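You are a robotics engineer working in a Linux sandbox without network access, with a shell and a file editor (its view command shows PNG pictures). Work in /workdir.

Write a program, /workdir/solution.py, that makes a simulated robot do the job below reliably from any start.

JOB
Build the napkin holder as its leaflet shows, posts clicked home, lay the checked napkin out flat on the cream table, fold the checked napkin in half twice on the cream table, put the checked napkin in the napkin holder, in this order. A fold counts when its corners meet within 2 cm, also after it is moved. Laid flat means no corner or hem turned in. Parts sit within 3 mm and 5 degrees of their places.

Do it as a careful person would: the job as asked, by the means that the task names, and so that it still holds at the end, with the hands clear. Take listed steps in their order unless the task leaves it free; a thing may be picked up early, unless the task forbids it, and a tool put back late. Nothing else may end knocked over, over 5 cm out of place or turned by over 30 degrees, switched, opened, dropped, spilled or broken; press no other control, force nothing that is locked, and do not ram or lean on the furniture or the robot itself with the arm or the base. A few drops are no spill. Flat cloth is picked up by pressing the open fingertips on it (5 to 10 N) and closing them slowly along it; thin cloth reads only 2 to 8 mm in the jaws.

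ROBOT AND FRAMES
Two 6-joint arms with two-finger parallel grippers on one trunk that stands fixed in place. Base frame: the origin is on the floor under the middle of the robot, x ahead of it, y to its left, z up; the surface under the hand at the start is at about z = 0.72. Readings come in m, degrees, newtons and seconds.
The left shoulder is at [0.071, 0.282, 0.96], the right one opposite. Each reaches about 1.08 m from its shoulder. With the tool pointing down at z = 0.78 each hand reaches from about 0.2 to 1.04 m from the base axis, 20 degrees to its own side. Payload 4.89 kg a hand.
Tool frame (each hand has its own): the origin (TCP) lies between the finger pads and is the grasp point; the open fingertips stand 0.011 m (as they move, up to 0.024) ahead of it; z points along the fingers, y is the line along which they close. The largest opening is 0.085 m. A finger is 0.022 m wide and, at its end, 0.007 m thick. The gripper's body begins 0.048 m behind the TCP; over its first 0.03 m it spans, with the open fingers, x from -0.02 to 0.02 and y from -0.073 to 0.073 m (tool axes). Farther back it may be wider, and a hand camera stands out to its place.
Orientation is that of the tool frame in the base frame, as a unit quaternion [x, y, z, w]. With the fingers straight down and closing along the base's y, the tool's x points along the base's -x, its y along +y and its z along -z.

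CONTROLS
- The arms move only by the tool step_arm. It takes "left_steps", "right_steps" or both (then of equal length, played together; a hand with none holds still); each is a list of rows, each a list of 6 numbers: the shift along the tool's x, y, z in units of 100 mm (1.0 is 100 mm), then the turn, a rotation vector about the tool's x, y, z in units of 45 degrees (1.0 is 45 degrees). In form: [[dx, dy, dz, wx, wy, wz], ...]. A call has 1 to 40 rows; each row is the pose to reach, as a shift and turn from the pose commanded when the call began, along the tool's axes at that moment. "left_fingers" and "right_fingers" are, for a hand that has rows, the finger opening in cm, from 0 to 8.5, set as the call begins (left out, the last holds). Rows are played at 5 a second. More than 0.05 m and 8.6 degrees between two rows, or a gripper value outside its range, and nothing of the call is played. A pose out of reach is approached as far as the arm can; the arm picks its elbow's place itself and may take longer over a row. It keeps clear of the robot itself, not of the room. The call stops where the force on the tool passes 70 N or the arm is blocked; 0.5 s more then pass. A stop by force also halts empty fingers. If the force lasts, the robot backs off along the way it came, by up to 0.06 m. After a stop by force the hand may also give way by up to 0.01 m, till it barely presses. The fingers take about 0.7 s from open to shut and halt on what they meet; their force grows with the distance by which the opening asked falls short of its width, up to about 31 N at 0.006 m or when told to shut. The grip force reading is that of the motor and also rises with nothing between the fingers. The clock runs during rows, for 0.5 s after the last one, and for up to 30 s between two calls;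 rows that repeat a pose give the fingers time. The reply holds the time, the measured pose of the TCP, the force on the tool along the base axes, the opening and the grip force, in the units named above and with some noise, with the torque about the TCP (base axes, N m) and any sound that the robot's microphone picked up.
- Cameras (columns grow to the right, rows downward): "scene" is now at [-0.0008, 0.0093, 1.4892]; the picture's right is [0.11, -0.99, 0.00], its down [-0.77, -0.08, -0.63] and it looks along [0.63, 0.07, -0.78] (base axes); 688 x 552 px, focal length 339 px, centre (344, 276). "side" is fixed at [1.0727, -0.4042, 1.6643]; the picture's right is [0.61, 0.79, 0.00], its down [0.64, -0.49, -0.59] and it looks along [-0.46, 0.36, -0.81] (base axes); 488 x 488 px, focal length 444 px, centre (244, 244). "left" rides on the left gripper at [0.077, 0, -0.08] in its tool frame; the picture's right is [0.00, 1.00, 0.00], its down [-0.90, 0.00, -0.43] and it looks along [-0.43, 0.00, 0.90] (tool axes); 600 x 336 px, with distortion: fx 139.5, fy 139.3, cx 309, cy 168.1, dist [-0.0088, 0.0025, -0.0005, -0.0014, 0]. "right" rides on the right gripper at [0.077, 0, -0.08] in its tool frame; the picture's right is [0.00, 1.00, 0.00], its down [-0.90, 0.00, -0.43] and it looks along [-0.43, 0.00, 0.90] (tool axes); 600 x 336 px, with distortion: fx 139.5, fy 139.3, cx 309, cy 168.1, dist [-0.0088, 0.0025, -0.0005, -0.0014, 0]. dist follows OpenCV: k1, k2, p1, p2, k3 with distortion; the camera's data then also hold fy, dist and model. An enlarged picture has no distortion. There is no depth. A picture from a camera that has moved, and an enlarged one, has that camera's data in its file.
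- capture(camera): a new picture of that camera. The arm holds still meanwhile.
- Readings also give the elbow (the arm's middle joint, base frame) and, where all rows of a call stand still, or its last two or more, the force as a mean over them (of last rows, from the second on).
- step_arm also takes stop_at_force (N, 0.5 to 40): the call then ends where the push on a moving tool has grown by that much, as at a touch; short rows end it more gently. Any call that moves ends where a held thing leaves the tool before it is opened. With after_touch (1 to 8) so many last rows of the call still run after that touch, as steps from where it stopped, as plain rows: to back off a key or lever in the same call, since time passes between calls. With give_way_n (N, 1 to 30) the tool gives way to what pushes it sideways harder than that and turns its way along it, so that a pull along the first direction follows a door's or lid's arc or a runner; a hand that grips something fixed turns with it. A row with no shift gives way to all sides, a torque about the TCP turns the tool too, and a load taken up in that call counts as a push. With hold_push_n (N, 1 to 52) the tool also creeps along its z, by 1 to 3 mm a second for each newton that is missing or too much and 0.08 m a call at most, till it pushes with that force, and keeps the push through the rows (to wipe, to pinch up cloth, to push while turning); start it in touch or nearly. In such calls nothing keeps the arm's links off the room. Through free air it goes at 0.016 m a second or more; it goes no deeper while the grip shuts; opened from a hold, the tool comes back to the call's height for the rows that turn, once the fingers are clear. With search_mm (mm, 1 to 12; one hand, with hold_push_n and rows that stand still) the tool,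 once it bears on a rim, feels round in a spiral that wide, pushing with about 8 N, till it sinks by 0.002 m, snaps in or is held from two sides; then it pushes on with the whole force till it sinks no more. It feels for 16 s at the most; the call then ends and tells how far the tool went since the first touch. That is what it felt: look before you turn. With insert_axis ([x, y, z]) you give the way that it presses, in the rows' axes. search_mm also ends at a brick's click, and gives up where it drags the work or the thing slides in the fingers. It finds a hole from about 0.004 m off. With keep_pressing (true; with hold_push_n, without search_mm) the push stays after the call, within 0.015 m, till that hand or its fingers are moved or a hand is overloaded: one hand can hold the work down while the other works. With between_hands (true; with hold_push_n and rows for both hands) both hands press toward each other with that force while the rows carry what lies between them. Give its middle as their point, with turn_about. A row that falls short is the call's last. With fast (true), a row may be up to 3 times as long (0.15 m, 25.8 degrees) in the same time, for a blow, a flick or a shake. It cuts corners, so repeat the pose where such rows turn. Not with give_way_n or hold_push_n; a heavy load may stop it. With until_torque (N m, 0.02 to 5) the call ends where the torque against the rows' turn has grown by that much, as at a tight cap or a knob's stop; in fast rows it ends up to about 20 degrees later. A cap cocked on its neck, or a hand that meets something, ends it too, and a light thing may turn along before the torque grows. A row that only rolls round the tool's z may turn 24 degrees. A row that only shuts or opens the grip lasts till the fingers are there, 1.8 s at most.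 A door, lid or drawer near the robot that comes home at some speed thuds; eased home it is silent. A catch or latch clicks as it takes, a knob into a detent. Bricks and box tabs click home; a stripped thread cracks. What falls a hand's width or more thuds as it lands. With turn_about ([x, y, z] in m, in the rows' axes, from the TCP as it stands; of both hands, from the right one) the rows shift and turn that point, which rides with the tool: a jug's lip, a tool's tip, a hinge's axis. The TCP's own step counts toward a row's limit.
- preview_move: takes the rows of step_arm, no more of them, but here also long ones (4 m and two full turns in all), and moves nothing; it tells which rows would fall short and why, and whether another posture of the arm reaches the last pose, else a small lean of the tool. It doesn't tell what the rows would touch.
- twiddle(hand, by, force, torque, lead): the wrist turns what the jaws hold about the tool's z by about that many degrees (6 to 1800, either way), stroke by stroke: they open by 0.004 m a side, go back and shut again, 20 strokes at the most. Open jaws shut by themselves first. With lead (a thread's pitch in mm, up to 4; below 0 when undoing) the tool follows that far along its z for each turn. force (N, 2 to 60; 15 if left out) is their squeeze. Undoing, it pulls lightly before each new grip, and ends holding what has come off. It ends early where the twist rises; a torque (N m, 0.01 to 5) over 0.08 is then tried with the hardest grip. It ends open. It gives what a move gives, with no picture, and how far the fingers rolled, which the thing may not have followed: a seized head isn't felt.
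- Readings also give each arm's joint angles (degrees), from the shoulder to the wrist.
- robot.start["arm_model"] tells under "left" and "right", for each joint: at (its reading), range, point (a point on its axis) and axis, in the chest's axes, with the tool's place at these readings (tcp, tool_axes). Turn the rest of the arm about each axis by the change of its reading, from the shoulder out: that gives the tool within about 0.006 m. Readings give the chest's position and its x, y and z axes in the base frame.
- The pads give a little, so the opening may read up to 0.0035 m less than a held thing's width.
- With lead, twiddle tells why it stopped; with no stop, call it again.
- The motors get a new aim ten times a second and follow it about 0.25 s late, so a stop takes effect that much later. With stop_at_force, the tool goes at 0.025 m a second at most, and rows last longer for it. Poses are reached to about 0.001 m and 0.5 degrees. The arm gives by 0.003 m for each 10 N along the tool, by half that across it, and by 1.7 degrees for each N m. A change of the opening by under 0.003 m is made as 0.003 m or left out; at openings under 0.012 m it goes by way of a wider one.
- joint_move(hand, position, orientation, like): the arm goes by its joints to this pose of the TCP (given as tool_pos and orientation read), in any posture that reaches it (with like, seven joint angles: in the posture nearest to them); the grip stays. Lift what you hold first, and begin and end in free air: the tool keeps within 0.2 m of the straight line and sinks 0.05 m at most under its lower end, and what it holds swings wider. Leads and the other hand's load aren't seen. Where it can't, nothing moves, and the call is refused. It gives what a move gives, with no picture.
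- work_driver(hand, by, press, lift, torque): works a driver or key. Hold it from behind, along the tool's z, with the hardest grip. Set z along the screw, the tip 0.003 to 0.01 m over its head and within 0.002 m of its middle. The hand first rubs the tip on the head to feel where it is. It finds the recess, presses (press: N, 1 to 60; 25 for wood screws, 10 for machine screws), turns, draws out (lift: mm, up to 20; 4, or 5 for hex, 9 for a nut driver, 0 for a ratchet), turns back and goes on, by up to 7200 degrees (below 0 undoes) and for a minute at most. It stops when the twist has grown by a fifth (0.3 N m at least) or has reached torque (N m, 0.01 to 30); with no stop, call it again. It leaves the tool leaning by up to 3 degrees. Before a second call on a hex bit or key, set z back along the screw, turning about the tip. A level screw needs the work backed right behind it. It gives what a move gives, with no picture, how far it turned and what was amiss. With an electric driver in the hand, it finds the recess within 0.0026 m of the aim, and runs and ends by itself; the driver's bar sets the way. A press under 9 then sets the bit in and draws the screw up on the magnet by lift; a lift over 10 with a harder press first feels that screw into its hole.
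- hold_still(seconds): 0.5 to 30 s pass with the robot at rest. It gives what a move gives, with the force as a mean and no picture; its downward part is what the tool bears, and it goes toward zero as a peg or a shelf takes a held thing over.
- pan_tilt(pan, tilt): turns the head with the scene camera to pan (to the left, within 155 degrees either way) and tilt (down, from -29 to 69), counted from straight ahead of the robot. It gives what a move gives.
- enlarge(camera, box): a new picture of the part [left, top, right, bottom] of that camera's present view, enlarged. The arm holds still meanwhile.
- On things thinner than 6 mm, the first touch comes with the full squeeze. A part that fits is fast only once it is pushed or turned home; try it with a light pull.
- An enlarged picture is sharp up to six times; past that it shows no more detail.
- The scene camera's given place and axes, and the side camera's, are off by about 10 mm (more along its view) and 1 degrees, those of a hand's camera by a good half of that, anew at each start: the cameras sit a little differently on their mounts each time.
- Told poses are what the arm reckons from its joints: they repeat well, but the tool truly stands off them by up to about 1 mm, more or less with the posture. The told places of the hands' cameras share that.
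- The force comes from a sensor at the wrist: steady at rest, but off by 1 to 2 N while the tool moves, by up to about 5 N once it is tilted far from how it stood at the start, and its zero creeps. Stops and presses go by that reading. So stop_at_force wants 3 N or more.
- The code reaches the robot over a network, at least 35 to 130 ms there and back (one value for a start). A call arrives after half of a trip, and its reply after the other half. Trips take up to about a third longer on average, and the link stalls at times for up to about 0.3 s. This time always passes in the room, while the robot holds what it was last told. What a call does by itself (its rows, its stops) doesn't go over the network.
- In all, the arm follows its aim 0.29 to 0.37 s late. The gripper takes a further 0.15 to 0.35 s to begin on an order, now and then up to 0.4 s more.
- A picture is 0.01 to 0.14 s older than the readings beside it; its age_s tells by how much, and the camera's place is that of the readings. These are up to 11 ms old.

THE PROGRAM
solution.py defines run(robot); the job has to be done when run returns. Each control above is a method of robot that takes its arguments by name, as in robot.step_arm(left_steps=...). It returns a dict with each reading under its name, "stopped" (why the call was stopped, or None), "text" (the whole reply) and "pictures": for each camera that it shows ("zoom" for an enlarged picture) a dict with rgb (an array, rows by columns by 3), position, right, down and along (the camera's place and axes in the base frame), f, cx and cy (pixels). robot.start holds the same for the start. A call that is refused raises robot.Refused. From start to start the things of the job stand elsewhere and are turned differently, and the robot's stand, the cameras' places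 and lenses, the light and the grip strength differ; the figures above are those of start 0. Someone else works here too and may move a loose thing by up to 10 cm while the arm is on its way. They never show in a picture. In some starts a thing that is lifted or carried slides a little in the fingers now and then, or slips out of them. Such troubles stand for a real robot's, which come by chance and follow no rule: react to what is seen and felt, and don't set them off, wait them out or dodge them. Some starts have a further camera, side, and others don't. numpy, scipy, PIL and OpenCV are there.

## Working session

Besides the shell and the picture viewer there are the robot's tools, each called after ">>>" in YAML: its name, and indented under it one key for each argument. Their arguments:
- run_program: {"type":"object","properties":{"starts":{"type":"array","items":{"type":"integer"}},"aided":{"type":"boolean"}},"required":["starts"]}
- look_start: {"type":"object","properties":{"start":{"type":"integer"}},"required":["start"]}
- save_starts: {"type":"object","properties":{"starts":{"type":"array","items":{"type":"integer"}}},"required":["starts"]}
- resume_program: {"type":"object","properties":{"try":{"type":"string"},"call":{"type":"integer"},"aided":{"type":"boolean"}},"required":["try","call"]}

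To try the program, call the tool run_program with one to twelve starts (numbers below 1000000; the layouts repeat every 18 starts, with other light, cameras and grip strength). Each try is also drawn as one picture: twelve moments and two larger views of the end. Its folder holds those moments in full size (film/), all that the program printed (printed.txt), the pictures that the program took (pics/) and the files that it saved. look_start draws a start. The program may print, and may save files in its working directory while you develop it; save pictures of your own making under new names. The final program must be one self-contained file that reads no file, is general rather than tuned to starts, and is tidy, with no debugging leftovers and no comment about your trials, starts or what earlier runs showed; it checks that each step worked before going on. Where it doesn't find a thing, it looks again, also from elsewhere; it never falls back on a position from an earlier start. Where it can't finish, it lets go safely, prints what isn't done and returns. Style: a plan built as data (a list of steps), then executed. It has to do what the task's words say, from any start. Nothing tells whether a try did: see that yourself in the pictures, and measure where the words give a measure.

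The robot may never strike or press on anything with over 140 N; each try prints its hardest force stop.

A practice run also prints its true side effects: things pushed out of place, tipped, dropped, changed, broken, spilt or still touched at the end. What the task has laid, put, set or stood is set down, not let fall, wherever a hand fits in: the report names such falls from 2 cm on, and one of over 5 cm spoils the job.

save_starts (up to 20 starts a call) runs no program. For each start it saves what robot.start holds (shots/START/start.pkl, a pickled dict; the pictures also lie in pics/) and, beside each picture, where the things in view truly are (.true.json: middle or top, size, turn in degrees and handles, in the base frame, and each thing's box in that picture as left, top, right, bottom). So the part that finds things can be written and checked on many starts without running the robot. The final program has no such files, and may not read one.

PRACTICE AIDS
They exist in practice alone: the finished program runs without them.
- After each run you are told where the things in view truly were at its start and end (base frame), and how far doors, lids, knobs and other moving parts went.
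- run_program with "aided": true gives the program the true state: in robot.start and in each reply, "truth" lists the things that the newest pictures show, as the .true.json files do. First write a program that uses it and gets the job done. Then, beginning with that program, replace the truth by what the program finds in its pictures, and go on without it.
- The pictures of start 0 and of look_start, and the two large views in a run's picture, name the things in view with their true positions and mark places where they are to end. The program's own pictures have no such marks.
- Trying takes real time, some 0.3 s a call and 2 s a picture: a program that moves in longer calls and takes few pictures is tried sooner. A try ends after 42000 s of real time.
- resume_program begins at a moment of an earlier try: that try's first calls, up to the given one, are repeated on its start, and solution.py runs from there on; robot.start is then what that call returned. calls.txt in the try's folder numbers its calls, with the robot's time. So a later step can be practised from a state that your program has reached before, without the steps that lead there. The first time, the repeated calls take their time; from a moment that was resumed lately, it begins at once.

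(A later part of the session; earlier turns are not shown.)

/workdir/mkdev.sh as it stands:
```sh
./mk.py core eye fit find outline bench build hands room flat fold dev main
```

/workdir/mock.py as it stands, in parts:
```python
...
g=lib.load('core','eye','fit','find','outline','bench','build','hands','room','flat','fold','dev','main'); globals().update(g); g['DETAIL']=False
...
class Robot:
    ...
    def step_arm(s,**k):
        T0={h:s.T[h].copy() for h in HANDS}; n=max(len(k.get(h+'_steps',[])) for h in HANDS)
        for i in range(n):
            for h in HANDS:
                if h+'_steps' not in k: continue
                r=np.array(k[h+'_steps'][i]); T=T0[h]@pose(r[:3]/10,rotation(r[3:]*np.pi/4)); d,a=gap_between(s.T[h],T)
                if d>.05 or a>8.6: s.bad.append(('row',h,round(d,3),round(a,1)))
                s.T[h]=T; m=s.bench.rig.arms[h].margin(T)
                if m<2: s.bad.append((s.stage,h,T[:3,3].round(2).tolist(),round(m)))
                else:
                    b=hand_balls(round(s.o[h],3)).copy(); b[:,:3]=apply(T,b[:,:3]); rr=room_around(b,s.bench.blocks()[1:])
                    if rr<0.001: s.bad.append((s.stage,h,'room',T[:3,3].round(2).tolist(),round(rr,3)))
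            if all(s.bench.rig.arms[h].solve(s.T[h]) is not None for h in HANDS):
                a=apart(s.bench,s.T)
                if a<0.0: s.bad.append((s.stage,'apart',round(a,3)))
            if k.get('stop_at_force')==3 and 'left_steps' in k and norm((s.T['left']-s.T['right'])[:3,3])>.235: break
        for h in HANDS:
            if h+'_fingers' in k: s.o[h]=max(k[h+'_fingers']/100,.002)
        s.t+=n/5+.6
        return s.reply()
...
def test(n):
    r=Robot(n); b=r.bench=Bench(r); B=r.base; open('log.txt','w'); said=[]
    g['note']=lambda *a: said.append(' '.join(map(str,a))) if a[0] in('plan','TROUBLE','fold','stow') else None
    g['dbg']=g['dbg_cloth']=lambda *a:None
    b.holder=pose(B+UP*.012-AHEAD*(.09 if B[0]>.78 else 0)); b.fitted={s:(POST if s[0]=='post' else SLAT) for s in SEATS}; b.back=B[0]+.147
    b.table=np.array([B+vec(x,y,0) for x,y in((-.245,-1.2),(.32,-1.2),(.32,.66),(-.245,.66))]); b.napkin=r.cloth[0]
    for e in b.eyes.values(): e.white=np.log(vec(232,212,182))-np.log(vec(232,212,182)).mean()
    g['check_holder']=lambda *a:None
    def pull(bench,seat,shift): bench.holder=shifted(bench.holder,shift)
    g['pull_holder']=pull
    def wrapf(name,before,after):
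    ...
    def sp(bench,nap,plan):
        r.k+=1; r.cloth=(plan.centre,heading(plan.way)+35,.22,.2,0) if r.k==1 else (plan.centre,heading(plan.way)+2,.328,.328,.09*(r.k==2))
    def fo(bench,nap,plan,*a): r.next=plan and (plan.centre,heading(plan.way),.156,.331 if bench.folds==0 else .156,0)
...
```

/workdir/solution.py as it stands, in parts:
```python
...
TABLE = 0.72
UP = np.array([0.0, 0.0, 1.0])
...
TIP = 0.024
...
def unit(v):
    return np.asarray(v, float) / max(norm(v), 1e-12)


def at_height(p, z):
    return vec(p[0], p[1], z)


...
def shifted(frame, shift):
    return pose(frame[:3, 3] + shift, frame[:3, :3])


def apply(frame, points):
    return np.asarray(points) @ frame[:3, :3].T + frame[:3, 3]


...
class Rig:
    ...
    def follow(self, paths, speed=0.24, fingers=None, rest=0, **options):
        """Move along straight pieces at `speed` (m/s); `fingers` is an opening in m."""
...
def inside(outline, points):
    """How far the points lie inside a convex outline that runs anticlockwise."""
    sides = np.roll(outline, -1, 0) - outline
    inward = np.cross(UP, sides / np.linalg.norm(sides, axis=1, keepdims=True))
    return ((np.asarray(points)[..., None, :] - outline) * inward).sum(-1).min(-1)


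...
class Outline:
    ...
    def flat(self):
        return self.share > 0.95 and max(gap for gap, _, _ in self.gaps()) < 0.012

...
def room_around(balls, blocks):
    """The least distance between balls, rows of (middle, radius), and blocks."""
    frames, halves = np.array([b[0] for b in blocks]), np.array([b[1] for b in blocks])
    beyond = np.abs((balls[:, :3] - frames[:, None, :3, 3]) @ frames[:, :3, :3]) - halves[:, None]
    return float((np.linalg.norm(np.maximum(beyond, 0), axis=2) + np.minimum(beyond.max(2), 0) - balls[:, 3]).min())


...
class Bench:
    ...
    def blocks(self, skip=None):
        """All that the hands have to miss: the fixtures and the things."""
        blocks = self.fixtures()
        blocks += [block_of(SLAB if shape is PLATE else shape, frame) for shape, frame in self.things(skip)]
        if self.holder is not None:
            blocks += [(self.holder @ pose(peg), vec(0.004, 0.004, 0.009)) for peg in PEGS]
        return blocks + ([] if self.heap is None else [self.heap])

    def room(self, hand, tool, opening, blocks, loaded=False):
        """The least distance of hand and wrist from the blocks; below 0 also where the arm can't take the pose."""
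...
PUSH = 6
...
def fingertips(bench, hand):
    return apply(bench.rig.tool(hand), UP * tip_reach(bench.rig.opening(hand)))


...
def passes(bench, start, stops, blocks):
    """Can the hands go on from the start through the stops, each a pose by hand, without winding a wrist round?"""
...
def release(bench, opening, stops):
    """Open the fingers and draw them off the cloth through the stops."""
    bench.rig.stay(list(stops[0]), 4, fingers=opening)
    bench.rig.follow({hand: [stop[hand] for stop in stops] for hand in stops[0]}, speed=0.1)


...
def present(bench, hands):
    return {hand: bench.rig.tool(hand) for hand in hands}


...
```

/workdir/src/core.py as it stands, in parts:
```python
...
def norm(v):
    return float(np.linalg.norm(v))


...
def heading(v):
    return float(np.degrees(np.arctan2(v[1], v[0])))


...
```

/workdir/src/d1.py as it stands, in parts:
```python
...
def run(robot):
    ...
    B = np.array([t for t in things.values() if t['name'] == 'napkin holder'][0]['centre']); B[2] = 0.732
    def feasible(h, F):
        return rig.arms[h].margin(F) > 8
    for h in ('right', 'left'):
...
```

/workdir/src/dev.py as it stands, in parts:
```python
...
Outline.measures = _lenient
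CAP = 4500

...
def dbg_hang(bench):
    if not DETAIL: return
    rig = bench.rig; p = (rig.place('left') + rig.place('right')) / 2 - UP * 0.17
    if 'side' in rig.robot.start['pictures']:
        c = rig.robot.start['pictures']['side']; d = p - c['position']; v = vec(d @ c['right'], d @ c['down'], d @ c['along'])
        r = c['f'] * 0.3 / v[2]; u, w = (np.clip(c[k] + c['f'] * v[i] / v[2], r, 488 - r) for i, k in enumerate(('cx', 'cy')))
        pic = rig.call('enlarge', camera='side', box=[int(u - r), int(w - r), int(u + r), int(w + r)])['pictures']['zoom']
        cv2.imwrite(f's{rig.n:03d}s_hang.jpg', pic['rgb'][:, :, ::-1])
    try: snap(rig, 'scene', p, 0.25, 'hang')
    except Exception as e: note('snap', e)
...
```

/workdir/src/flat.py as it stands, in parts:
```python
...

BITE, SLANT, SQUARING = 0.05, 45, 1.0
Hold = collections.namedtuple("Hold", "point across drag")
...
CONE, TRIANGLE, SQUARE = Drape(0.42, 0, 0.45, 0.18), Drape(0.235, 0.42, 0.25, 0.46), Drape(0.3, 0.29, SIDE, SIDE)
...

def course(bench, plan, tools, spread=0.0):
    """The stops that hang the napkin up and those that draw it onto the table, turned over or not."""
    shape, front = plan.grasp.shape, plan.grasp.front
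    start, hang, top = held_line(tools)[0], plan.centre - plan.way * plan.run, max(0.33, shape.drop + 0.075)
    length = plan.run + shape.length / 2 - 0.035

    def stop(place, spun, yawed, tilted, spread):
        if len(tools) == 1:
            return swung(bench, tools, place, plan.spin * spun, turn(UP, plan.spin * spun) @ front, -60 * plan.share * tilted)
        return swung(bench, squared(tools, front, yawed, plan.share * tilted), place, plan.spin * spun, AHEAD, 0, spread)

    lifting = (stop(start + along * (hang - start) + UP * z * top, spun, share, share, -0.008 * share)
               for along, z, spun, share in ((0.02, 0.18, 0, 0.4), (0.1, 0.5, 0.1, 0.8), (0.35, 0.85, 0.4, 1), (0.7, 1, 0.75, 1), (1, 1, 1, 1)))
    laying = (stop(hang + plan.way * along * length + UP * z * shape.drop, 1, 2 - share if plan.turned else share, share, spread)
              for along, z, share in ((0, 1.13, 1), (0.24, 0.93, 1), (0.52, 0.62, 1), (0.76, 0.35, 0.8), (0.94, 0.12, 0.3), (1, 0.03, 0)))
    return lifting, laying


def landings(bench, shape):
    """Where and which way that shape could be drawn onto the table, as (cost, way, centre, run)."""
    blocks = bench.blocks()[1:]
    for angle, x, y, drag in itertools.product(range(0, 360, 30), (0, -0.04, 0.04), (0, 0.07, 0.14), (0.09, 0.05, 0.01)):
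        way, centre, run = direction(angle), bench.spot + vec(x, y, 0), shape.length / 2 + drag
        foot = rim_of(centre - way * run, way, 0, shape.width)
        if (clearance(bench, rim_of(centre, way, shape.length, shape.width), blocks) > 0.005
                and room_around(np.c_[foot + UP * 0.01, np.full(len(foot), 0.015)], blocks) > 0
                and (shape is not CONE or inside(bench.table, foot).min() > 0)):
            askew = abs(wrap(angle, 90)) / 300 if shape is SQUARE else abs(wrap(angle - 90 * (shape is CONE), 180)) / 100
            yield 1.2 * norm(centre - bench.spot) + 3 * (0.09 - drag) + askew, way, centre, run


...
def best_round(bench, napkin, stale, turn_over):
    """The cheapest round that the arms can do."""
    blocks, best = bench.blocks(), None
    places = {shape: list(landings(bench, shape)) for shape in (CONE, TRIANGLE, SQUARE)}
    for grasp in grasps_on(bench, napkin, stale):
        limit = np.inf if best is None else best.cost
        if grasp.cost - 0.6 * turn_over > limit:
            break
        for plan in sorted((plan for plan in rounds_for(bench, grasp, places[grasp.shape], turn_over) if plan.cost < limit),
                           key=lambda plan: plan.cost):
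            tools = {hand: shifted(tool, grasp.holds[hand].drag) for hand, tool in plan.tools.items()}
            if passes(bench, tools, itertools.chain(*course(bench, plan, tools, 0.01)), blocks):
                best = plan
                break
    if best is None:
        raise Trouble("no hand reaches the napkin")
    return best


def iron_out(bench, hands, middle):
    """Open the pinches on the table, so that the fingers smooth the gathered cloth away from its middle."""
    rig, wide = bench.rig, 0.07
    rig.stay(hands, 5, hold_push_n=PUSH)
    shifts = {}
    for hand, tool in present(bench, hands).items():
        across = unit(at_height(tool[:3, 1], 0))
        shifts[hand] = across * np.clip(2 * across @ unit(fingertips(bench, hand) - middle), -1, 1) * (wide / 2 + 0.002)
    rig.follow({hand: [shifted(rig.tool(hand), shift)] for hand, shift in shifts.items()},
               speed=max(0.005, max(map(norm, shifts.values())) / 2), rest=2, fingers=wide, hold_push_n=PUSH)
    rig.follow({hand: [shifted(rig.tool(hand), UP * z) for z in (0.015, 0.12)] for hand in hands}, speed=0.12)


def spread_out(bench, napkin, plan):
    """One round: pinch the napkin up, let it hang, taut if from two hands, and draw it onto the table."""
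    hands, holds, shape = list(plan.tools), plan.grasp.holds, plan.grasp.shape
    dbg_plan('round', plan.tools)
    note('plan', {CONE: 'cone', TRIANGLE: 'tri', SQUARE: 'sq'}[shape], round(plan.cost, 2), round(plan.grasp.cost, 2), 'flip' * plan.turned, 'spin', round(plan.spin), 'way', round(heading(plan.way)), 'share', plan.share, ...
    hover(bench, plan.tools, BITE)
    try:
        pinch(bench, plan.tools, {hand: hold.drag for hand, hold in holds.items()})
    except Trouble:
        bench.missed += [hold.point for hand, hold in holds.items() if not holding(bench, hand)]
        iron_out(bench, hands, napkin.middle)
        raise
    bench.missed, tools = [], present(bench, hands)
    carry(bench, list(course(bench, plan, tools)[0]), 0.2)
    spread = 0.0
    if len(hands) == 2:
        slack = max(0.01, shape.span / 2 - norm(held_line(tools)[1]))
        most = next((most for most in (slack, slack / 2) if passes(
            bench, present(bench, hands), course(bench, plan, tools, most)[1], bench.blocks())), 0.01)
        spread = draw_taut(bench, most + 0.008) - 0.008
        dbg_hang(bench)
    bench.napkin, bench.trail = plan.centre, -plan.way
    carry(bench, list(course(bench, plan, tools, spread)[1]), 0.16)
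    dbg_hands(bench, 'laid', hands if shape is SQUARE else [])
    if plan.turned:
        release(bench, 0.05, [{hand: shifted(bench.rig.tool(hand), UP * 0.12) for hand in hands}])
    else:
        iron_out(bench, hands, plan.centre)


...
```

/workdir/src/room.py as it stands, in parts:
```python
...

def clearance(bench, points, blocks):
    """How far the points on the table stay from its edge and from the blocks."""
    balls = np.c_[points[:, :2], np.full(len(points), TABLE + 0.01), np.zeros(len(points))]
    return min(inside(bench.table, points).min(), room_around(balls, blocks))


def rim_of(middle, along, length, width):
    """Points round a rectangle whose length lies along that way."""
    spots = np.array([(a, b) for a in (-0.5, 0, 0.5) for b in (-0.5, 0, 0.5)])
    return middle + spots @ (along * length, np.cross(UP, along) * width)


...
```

View /workdir/tmp/out.png

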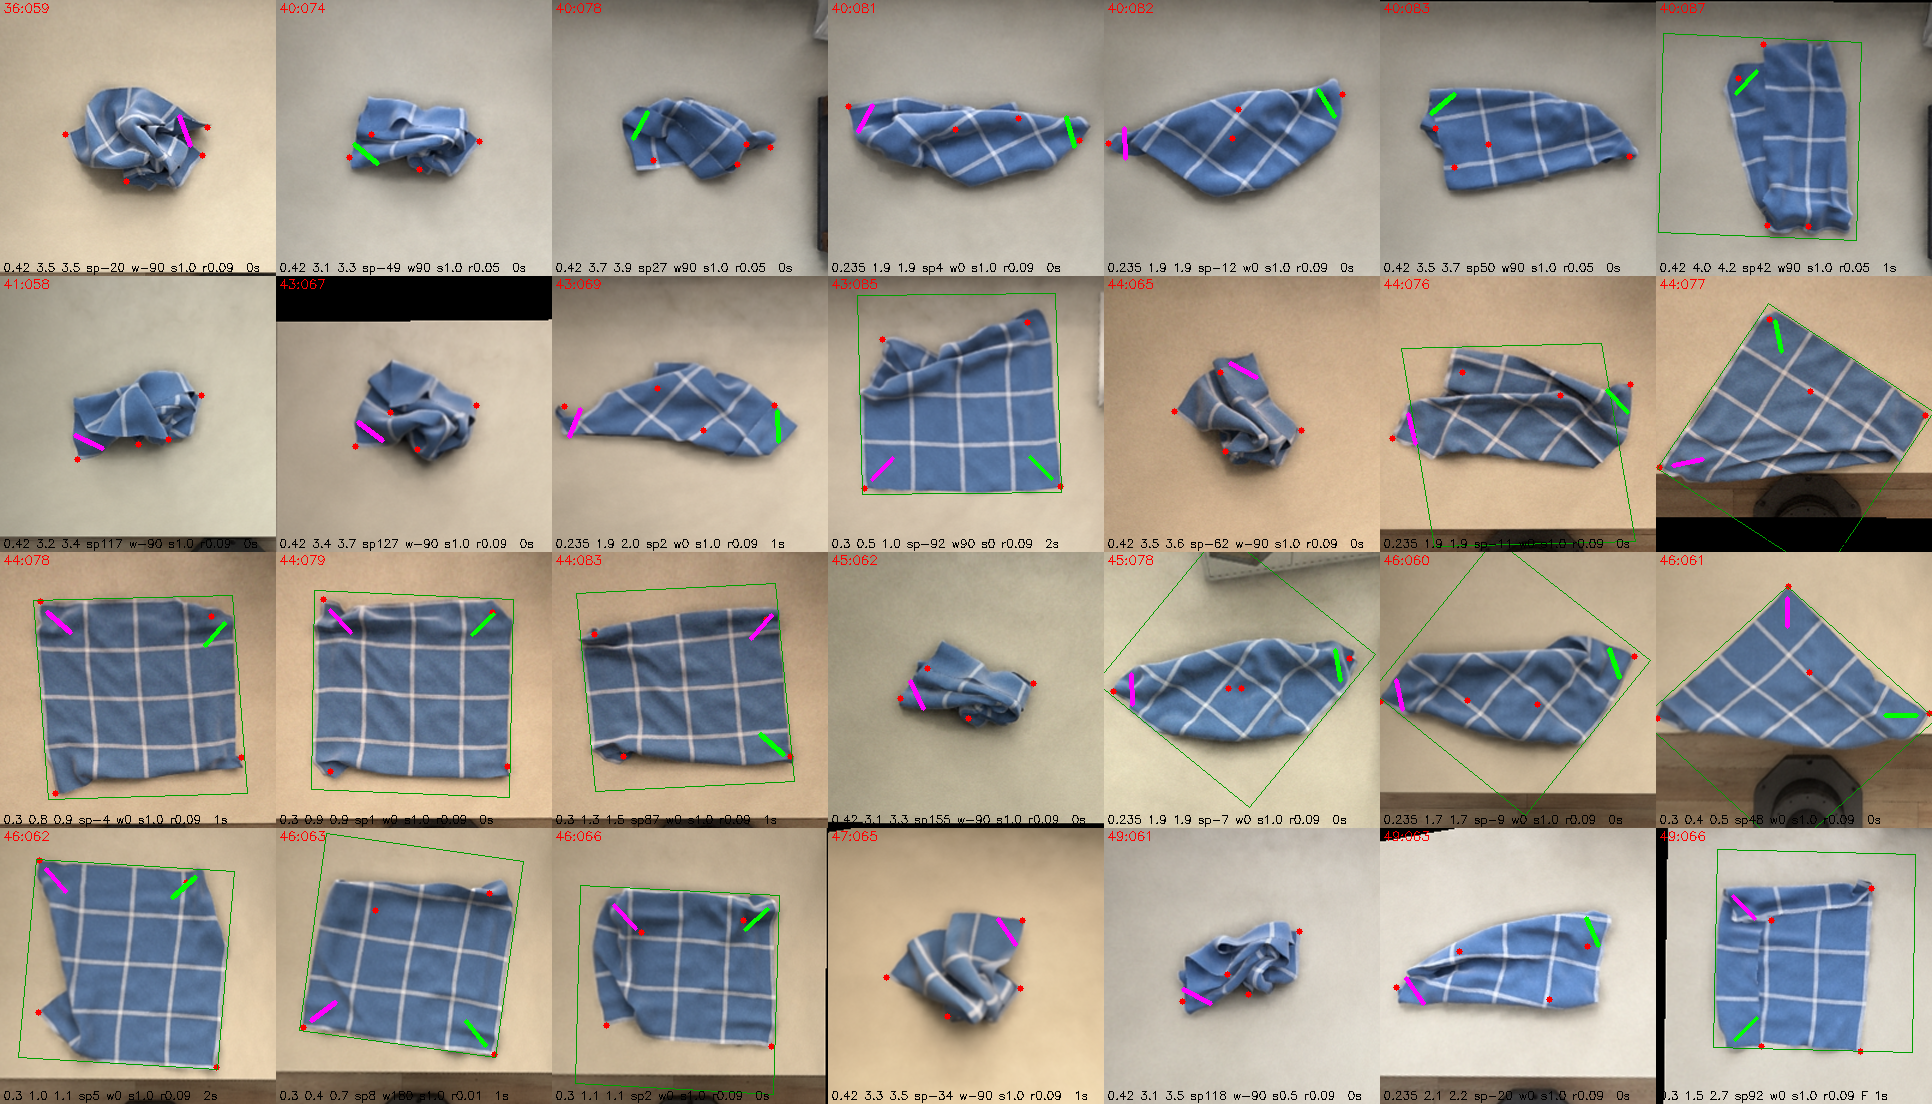

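```bash
cd /workdir && python3 - <<'E'
m=open('mock.py').read()
m=m.replace("r.k+=1; r.cloth=(plan.centre,heading(plan.way)+35,.22,.2,0) if r.k==1 else (plan.centre,heading(plan.way)+2,.328,.328,.09*(r.k==2))",
"""sh=plan.grasp.shape; w=heading(plan.way); r.k+=sh is SQUARE
        r.cloth=(plan.centre,w,.42,.07,0) if sh is CONE else (plan.centre+plan.way*.1,w-45,.328,.328,.33) if sh is TRIANGLE else (plan.centre,w+2,.328,.328,.1*(r.k==1))""")
m=m.replace("norm((s.T['left']-s.T['right'])[:3,3])>.235: break","norm((s.T['left']-s.T['right'])[:3,3])>(.39 if s.cloth[3]<.1 else .26): break")
m=m.replace("ORIG={}","ORIG={}\nif 'V' in os.environ: g['SLANT'],g['SQUARING']=eval(os.environ['V'])")
m=m.replace("in('plan','TROUBLE','fold','stow')","in('plan','TROUBLE')")
open('mock.py','w').write(m)
E
(V="(45,1.)" N=9 python3 mock.py 0 1 2 3 4 5 6 7 > tmp/m1.txt 2>&1 &  V="(45,1.)" N=9 python3 mock.py 8 9 10 11 13 14 15 16 > tmp/m2.txt 2>&1; wait); cat tmp/m1.txt tmp/m2.txt | grep -v "plan [0-9]" | cut -c1-230
```

```text
0 (0.67, 0.046) ok spot [0.62 0.05] holder [ 0.64 -0.38] t 279 cpu 12 0 [] 
      plan cone 3.52 3.48  spin 24 way -90 share 1.0 run 0.09 [0.625 0.046]
      plan tri 1.72 1.7  spin -8 way 0 share 1.0 run 0.09 [0.625 0.046]
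      plan sq 0.72 0.39  spin -45 way 180 share 1.0 run 0.01 [0.625 0.046]
      plan sq 0.18 0.17  spin -2 way 0 share 1.0 run 0.09 [0.625 0.046]
1 (0.79, 0.045) ok spot [0.73 0.03] holder [ 0.67 -0.4 ] t 278 cpu 13 0 [] 
      plan cone 3.52 3.42  spin -65 way -90 share 1.0 run 0.09 [0.73 0.03]
      plan tri 1.72 1.7  spin 8 way 0 share 1.0 run 0.09 [0.73 0.03]
      plan sq 0.71 0.39  spin -45 way 180 share 1.0 run 0.01 [0.73 0.03]
      plan sq 0.17 0.16  spin -2 way 0 share 1.0 run 0.09 [0.73 0.03]
2 (0.84, 0.045) ok spot [0.78 0.03] holder [ 0.72 -0.4 ] t 275 cpu 16 1 [('release', 'left', [0.93, 0.15, 0.87], 1)] 
      plan cone 3.5 3.46  spin 25 way -90 share 1.0 run 0.09 [0.78 0.03]
      plan tri 1.72 1.7  spin 9 way 0 share 1.0 run 0.09 [0.78 0.03]
      plan sq 1.28 0.4 flip spin -45 way 0 share 1.0 run 0.09 [0.78 0.03]
      plan sq 0.4 0.15  spin -2 way 180 share 1.0 run 0.01 [0.78 0.03]
3 (0.69, 0.045) ok spot [0.64 0.05] holder [ 0.66 -0.38] t 277 cpu 12 0 [] 
      plan cone 3.53 3.44  spin -64 way -90 share 1.0 run 0.09 [0.645 0.045]
      plan tri 1.72 1.7  spin 9 way 0 share 1.0 run 0.09 [0.645 0.045]
      plan sq 0.72 0.4  spin -45 way 180 share 1.0 run 0.01 [0.645 0.045]
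      plan sq 0.17 0.16  spin -2 way 0 share 1.0 run 0.09 [0.645 0.045]
4 (0.59, -0.355) ok spot [0.64 0.05] holder [ 0.58 -0.38] t 288 cpu 17 25 [('spread_out', 'apart', np.float64(-0.005))] 
      plan cone 3.64 3.48  spin 26 way 90 share 1.0 run 0.05 [0.635 0.05 ]
      plan tri 1.76 1.7  spin -9 way 0 share 1.0 run 0.09 [0.635 0.05 ]
      plan sq 0.69 0.4  spin -45 way 90 share 0.5 run 0.09 [0.635 0.05 ]
      plan sq 0.16 0.15  spin -2 way 0 share 1.0 run 0.09 [0.635 0.05 ]
5 (0.74, -0.005) ok spot [0.7  0.03] holder [ 0.71 -0.4 ] t 276 cpu 12 0 [] 
      plan cone 3.52 3.42  spin -66 way -90 share 1.0 run 0.09 [0.695 0.025]
      plan tri 1.72 1.7  spin -9 way 0 share 1.0 run 0.09 [0.695 0.025]
      plan sq 0.72 0.4  spin -45 way 180 share 1.0 run 0.01 [0.695 0.025]
      plan sq 0.17 0.16  spin -2 way 0 share 1.0 run 0.09 [0.695 0.025]
6 (0.64, -0.105) ok spot [0.6 0. ] holder [ 0.61 -0.43] t 274 cpu 14 0 [] 
      plan cone 3.51 3.42  spin -66 way -90 share 1.0 run 0.09 [0.595 0.   ]
      plan tri 1.72 1.7  spin -9 way 0 share 1.0 run 0.09 [0.595 0.   ]
      plan sq 0.7 0.38  spin 15 way 150 share 1.0 run 0.09 [0.635 0.14 ]
      plan sq 0.2 0.15  spin 28 way 0 share 1.0 run 0.09 [0.595 0.   ]
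7 (0.44, -0.105) ok spot [0.57 0.19] holder [ 0.41 -0.24] t 280 cpu 24 6 [('spread_out', 'left', 'room', [0.71, 0.47, 0.77], -0.01)] 
      plan cone 3.72 3.43  spin -65 way -90 share 1.0 run 0.05 [0.575 0.265]
      plan tri 1.8 1.7  spin -9 way 0 share 1.0 run 0.09 [0.575 0.265]
      plan sq 1.02 0.4  spin -45 way 90 share 0 run 0.01 [0.535 0.195]
      plan sq 0.32 0.16  spin -2 way 0 share 1.0 run 0.09 [0.535 0.195]
8 (0.69, -0.055) ok spot [0.64 0.05] holder [ 0.66 -0.38] t 279 cpu 13 0 [] 
      plan cone 3.51 3.42  spin -65 way -90 share 1.0 run 0.09 [0.645 0.05 ]
      plan tri 1.72 1.7  spin 9 way 0 share 1.0 run 0.09 [0.645 0.05 ]
      plan sq 0.71 0.38  spin 45 way 180 share 1.0 run 0.01 [0.645 0.05 ]
      plan sq 0.17 0.16  spin -2 way 0 share 1.0 run 0.09 [0.645 0.05 ]
9 (0.49, 0.145) lay the napkin out flat: the napkin does not come flat spot [0.46 0.06] holder [ 0.46 -0.31] t 469 cpu 11 0 [] 
      plan cone 3.22 3.03  spin 133 way -90 share 1.0 run 0.09 [0.46  0.055]
      plan cone 3.22 3.03  spin 133 way -90 share 1.0 run 0.09 [0.46  0.055]
      plan cone 3.22 3.03  spin 133 way -90 share 1.0 run 0.09 [0.46  0.055]
      plan cone -0.78 -0.97  spin 133 way -90 share 1.0 run 0.09 [0.46  0.055]
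      plan cone 3.22 3.03  spin 133 way -90 share 1.0 run 0.09 [0.46  0.055]
      plan cone 3.22 3.03  spin 133 way -90 share 1.0 run 0.09 [0.46  0.055]
      plan cone 3.22 3.03  spin 133 way -90 share 1.0 run 0.09 [0.46  0.055]
      plan cone 3.22 3.03  spin 133 way -90 share 1.0 run 0.09 [0.46  0.055]
      plan cone -0.78 -0.97  spin 133 way -90 share 1.0 run 0.09 [0.46  0.055]
10 (0.84, -0.305) ok spot [0.78 0.01] holder [ 0.72 -0.42] t 287 cpu 21 0 [] 
      plan cone 3.52 3.47  spin 25 way -90 share 1.0 run 0.09 [0.78 0.01]
      plan tri 1.72 1.7  spin -8 way 0 share 1.0 run 0.09 [0.78 0.01]
      plan sq 1.27 0.39 flip spin 45 way 0 share 1.0 run 0.09 [0.78 0.01]
      plan sq 0.42 0.17  spin -2 way 180 share 1.0 run 0.01 [0.78 0.01]
11 (0.84, -0.205) ok spot [0.78 0.02] holder [ 0.72 -0.41] t 275 cpu 21 1 [('release', 'left', [0.93, 0.14, 0.87], -5)] 
      plan cone 3.5 3.46  spin 24 way -90 share 1.0 run 0.09 [0.78 0.02]
      plan tri 1.72 1.7  spin 8 way 0 share 1.0 run 0.09 [0.78 0.02]
      plan sq 1.27 0.38 flip spin -45 way 0 share 1.0 run 0.09 [0.78 0.02]
      plan sq 0.4 0.15  spin -2 way 180 share 1.0 run 0.01 [0.78 0.02]
13 (0.89, 0.045) ok spot [0.83 0.03] holder [ 0.77 -0.4 ] t 288 cpu 16 10 [('spread_out', 'left', [0.96, 0.23, 0.75], 1)] 
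      plan cone 3.57 3.48  spin -66 way -90 share 1.0 run 0.09 [0.83 0.03]
      plan tri 1.72 1.7  spin -8 way 0 share 1.0 run 0.09 [0.83 0.03]
      plan sq 1.3 0.41 flip spin 45 way 0 share 1.0 run 0.09 [0.83 0.03]
      plan sq 0.99 0.18 flip spin -2 way 0 share 1.0 run 0.09 [0.83 0.03]
14 (0.59, -0.455) ok spot [ 0.64 -0.05] holder [ 0.58 -0.48] t 267 cpu 18 0 [] 
      plan cone 3.62 3.46  spin 26 way 90 share 1.0 run 0.05 [ 0.635 -0.05 ]
      plan tri 1.86 1.7  spin 9 way 0 share 1.0 run 0.09 [ 0.635 -0.05 ]
      plan sq 0.67 0.4  spin 15 way 150 share 1.0 run 0.09 [ 0.595 -0.05 ]
      plan sq 0.2 0.15  spin 28 way 0 share 1.0 run 0.09 [ 0.635 -0.05 ]
15 (0.84, -0.055) ok spot [0.78 0.02] holder [ 0.72 -0.41] t 280 cpu 17 1 [('release', 'left', [0.93, 0.14, 0.87], -5)] 
      plan cone 3.48 3.39  spin -65 way -90 share 1.0 run 0.09 [0.78 0.02]
      plan tri 1.72 1.7  spin 8 way 0 share 1.0 run 0.09 [0.78 0.02]
      plan sq 1.28 0.39 flip spin -45 way 0 share 1.0 run 0.09 [0.78 0.02]
      plan sq 0.43 0.18  spin -2 way 180 share 1.0 run 0.01 [0.78 0.02]
16 (0.54, -0.005) ok spot [0.51 0.01] holder [ 0.51 -0.42] t 273 cpu 13 0 [] 
      plan cone 3.52 3.42  spin -65 way -90 share 1.0 run 0.09 [0.51 0.01]
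      plan tri 1.72 1.7  spin 8 way 0 share 1.0 run 0.09 [0.51 0.01]
      plan sq 0.52 0.39  spin -45 way 90 share 1.0 run 0.09 [0.47 0.01]
      plan sq 0.17 0.16  spin -2 way 0 share 1.0 run 0.09 [0.51 0.01]
```

```bash
cd /workdir && python3 - <<'E'
f=open('src/flat.py').read()
f=f.replace("""        if (clearance(bench, rim_of(centre, way, shape.length, shape.width), blocks) > 0.005
                and room_around(np.c_[foot + UP * 0.01, np.full(len(foot), 0.015)], blocks) > 0
                and (shape is not CONE or inside(bench.table, foot).min() > 0)):""",
"""        rim = rim_of(centre, way, shape.length, shape.width)
        if (clearance(bench, rim, blocks) > 0.005 and leeway(foot, blocks) > 0.015
                and (shape is not CONE or inside(bench.table, foot).min() > 0)):""")
f=f.replace("yield 1.2 * norm(centre - bench.spot) + 3 * (0.09 - drag) + askew, way, centre, run",
"yield 1.2 * norm(centre - bench.spot) + 3 * (0.09 - drag) + askew + 5 * max(0, 0.07 - leeway(rim, blocks)), way, centre, run")
f=f.replace("""    shifts = {}
    for hand, tool in present(bench, hands).items():
        across = unit(at_height(tool[:3, 1], 0))
        shifts[hand] = across * np.clip(2 * across @ unit(fingertips(bench, hand) - middle), -1, 1) * (wide / 2 + 0.002)
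""","""    shifts = {hand: ironing(tool, middle) for hand, tool in present(bench, hands).items()}
""")
f=f.replace("rig, wide = bench.rig, 0.07\n","rig = bench.rig\n").replace("fingers=wide, hold_push_n=PUSH)\n    rig.follow({hand: [shifted(rig.tool(hand), UP * z) for z in (0.015, 0.12)] for hand in hands}, speed=0.12)",
"fingers=IRON, hold_push_n=PUSH)\n    rig.follow({hand: [shifted(tool, UP * 0.015), withdrawn(tool)] for hand, tool in present(bench, hands).items()}, speed=0.12)")
f=f.replace("BITE, SLANT, SQUARING = 0.05, 45, 1.0","BITE, IRON, SLANT, SQUARING = 0.05, 0.07, 45, 1.0")
f=f.replace("def course(bench, plan, tools, spread=0.0):",'''def ironing(tool, middle):
    """How a hand moves while it opens, so that the finger nearer to the napkin's middle stays where it is."""
    across = unit(at_height(tool[:3, 1], 0))
    return across * np.clip(2 * across @ unit(apply(tool, UP * TIP) - middle), -1, 1) * (IRON / 2 + 0.002)


def withdrawn(tool):
    return shifted(tool, UP * 0.03 - tool[:3, 2] * 0.07)


def course(bench, plan, tools, spread=0.0):''')
f=f.replace("""            if passes(bench, tools, itertools.chain(*course(bench, plan, tools, 0.01)), blocks):
""","""            if feasible(bench, plan, tools, tools, itertools.chain(*course(bench, plan, tools, 0.01)), blocks):
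""".replace("plan, tools, tools,","plan, tools,"))
f=f.replace("""passes(
            bench, present(bench, hands), course(bench, plan, tools, most)[1], bench.blocks())), 0.01)""","""feasible(
            bench, plan, present(bench, hands), course(bench, plan, tools, most)[1], bench.blocks())), 0.01)""")
f=f.replace("def landings(bench, shape):",'''def feasible(bench, plan, start, stops, blocks):
    """Can the hands pass the stops and then open on the table?"""
    stops, kept = itertools.tee(stops)
    if not passes(bench, start, stops, blocks):
        return False
    ends = {hand: shifted(tool, ironing(tool, plan.centre) * (not plan.turned)) for hand, tool in list(kept)[-1].items()}
    return all(bench.room(hand, place, IRON, blocks[1:]) > 0 for hand, tool in ends.items() for place in (tool, withdrawn(tool)))


def landings(bench, shape):''')
f=f.replace("release(bench, 0.05, [{hand: shifted(bench.rig.tool(hand), UP * 0.12) for hand in hands}])","release(bench, 0.05, [{hand: withdrawn(bench.rig.tool(hand)) for hand in hands}])")
open('src/flat.py','w').write(f)
r=open('src/room.py').read()
r=r.replace('''def clearance(bench, points, blocks):
    """How far the points on the table stay from its edge and from the blocks."""
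    balls = np.c_[points[:, :2], np.full(len(points), TABLE + 0.01), np.zeros(len(points))]
    return min(inside(bench.table, points).min(), room_around(balls, blocks))
''','''def leeway(points, blocks):
    """How far the points on the table stay from the blocks."""
    return room_around(np.c_[points[:, :2], np.full(len(points), TABLE + 0.01), np.zeros(len(points))], blocks)


def clearance(bench, points, blocks):
    """How far the points on the table stay from its edge and from the blocks."""
    return min(inside(bench.table, points).min(), leeway(points, blocks))
''')
open('src/room.py','w').write(r)
d=open('src/dev.py').read().replace("CAP = 4500","CAP = 2700"); open('src/dev.py','w').write(d)
E
(V="(45,1.)" N=9 python3 mock.py 2 7 9 13 > tmp/m1.txt 2>&1 &  V="(90,1.)" N=9 python3 mock.py 0 4 16 11 > tmp/m2.txt 2>&1; wait); cat tmp/m1.txt tmp/m2.txt | grep -v "plan [0-9]" | cut -c1-200; ./mkdev.sh; python3 -m pyflakes solution.py 2>/dev/null | head
```

```text
2 (0.84, 0.045) ok spot [0.78 0.03] holder [ 0.72 -0.4 ] t 275 cpu 18 0 [] 
      plan cone 3.5 3.46  spin 25 way -90 share 1.0 run 0.09 [0.78 0.03]
      plan tri 1.72 1.7  spin 9 way 0 share 1.0 run 0.09 [0.78 0.03]
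      plan sq 1.41 0.4 flip spin -45 way 0 share 1.0 run 0.09 [0.78 0.03]
      plan sq 0.54 0.15  spin -2 way 180 share 1.0 run 0.01 [0.78 0.03]
7 (0.44, -0.105) ok spot [0.57 0.19] holder [ 0.41 -0.24] t 273 cpu 31 0 [] 
      plan cone 3.72 3.43  spin -65 way -90 share 1.0 run 0.05 [0.575 0.265]
      plan tri 1.82 1.7  spin -9 way 0 share 1.0 run 0.09 [0.535 0.265]
      plan sq 1.36 0.4 flip spin -45 way 0 share 1.0 run 0.09 [0.535 0.195]
      plan sq 1.03 0.14 flip spin -2 way 0 share 1.0 run 0.09 [0.535 0.195]
9 (0.49, 0.145) ok spot [0.46 0.06] holder [ 0.46 -0.31] t 275 cpu 14 0 [] 
      plan cone 3.6 3.43  spin -65 way -90 share 1.0 run 0.09 [0.46  0.125]
      plan tri 1.89 1.7  spin 9 way 0 share 1.0 run 0.09 [0.46  0.125]
      plan sq 0.74 0.4  spin 45 way -90 share 0.5 run 0.09 [0.42  0.055]
      plan sq 0.49 0.16  spin -2 way 90 share 0.5 run 0.09 [0.42  0.125]
13 (0.89, 0.045) ok spot [0.83 0.03] holder [ 0.77 -0.4 ] t 288 cpu 20 0 [] 
      plan cone 3.57 3.48  spin -66 way -90 share 1.0 run 0.09 [0.83 0.03]
      plan tri 1.77 1.7  spin -8 way 0 share 1.0 run 0.09 [0.79 0.03]
      plan sq 1.4 0.38 flip spin -45 way 0 share 1.0 run 0.09 [0.83 0.03]
      plan sq 1.12 0.18 flip spin -2 way 0 share 1.0 run 0.09 [0.83 0.03]
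0 (0.67, 0.046) ok spot [0.62 0.05] holder [ 0.64 -0.38] t 275 cpu 13 0 [] 
      plan cone 3.52 3.48  spin 24 way -90 share 1.0 run 0.09 [0.625 0.046]
      plan tri 1.74 1.7  spin -8 way 0 share 1.0 run 0.09 [0.625 0.046]
      plan sq 0.91 0.39  spin -45 way 180 share 1.0 run 0.01 [0.625 0.046]
      plan sq 0.45 0.18  spin -2 way 90 share 1.0 run 0.09 [0.625 0.046]
4 (0.59, -0.355) ok spot [0.64 0.05] holder [ 0.58 -0.38] t 285 cpu 18 0 [] 
      plan cone 3.64 3.48  spin 26 way 90 share 1.0 run 0.05 [0.635 0.05 ]
      plan tri 1.76 1.7  spin -9 way 0 share 1.0 run 0.09 [0.635 0.05 ]
      plan sq 0.64 0.4  spin -45 way 180 share 1.0 run 0.05 [0.595 0.05 ]
      plan sq 0.18 0.15  spin -2 way 0 share 1.0 run 0.09 [0.635 0.05 ]
16 (0.54, -0.005) ok spot [0.51 0.01] holder [ 0.51 -0.42] t 270 cpu 15 0 [] 
      plan cone 3.52 3.42  spin -65 way -90 share 1.0 run 0.09 [0.51 0.01]
      plan tri 1.77 1.7  spin 8 way 0 share 1.0 run 0.09 [0.47 0.01]
      plan sq 0.6 0.39  spin -45 way 90 share 1.0 run 0.09 [0.47 0.01]
      plan sq 0.29 0.15  spin -2 way -90 share 1.0 run 0.09 [0.47 0.01]
11 (0.84, -0.205) ok spot [0.78 0.02] holder [ 0.72 -0.41] t 281 cpu 35 0 [] 
      plan cone 3.5 3.46  spin 24 way -90 share 1.0 run 0.09 [0.78 0.02]
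      plan tri 1.72 1.7  spin 8 way 0 share 1.0 run 0.09 [0.78 0.02]
      plan sq 1.34 0.38 flip spin -45 way 0 share 1.0 run 0.09 [0.78 0.09]
      plan sq 1.06 0.15 flip spin -2 way 0 share 1.0 run 0.09 [0.78 0.09]
```

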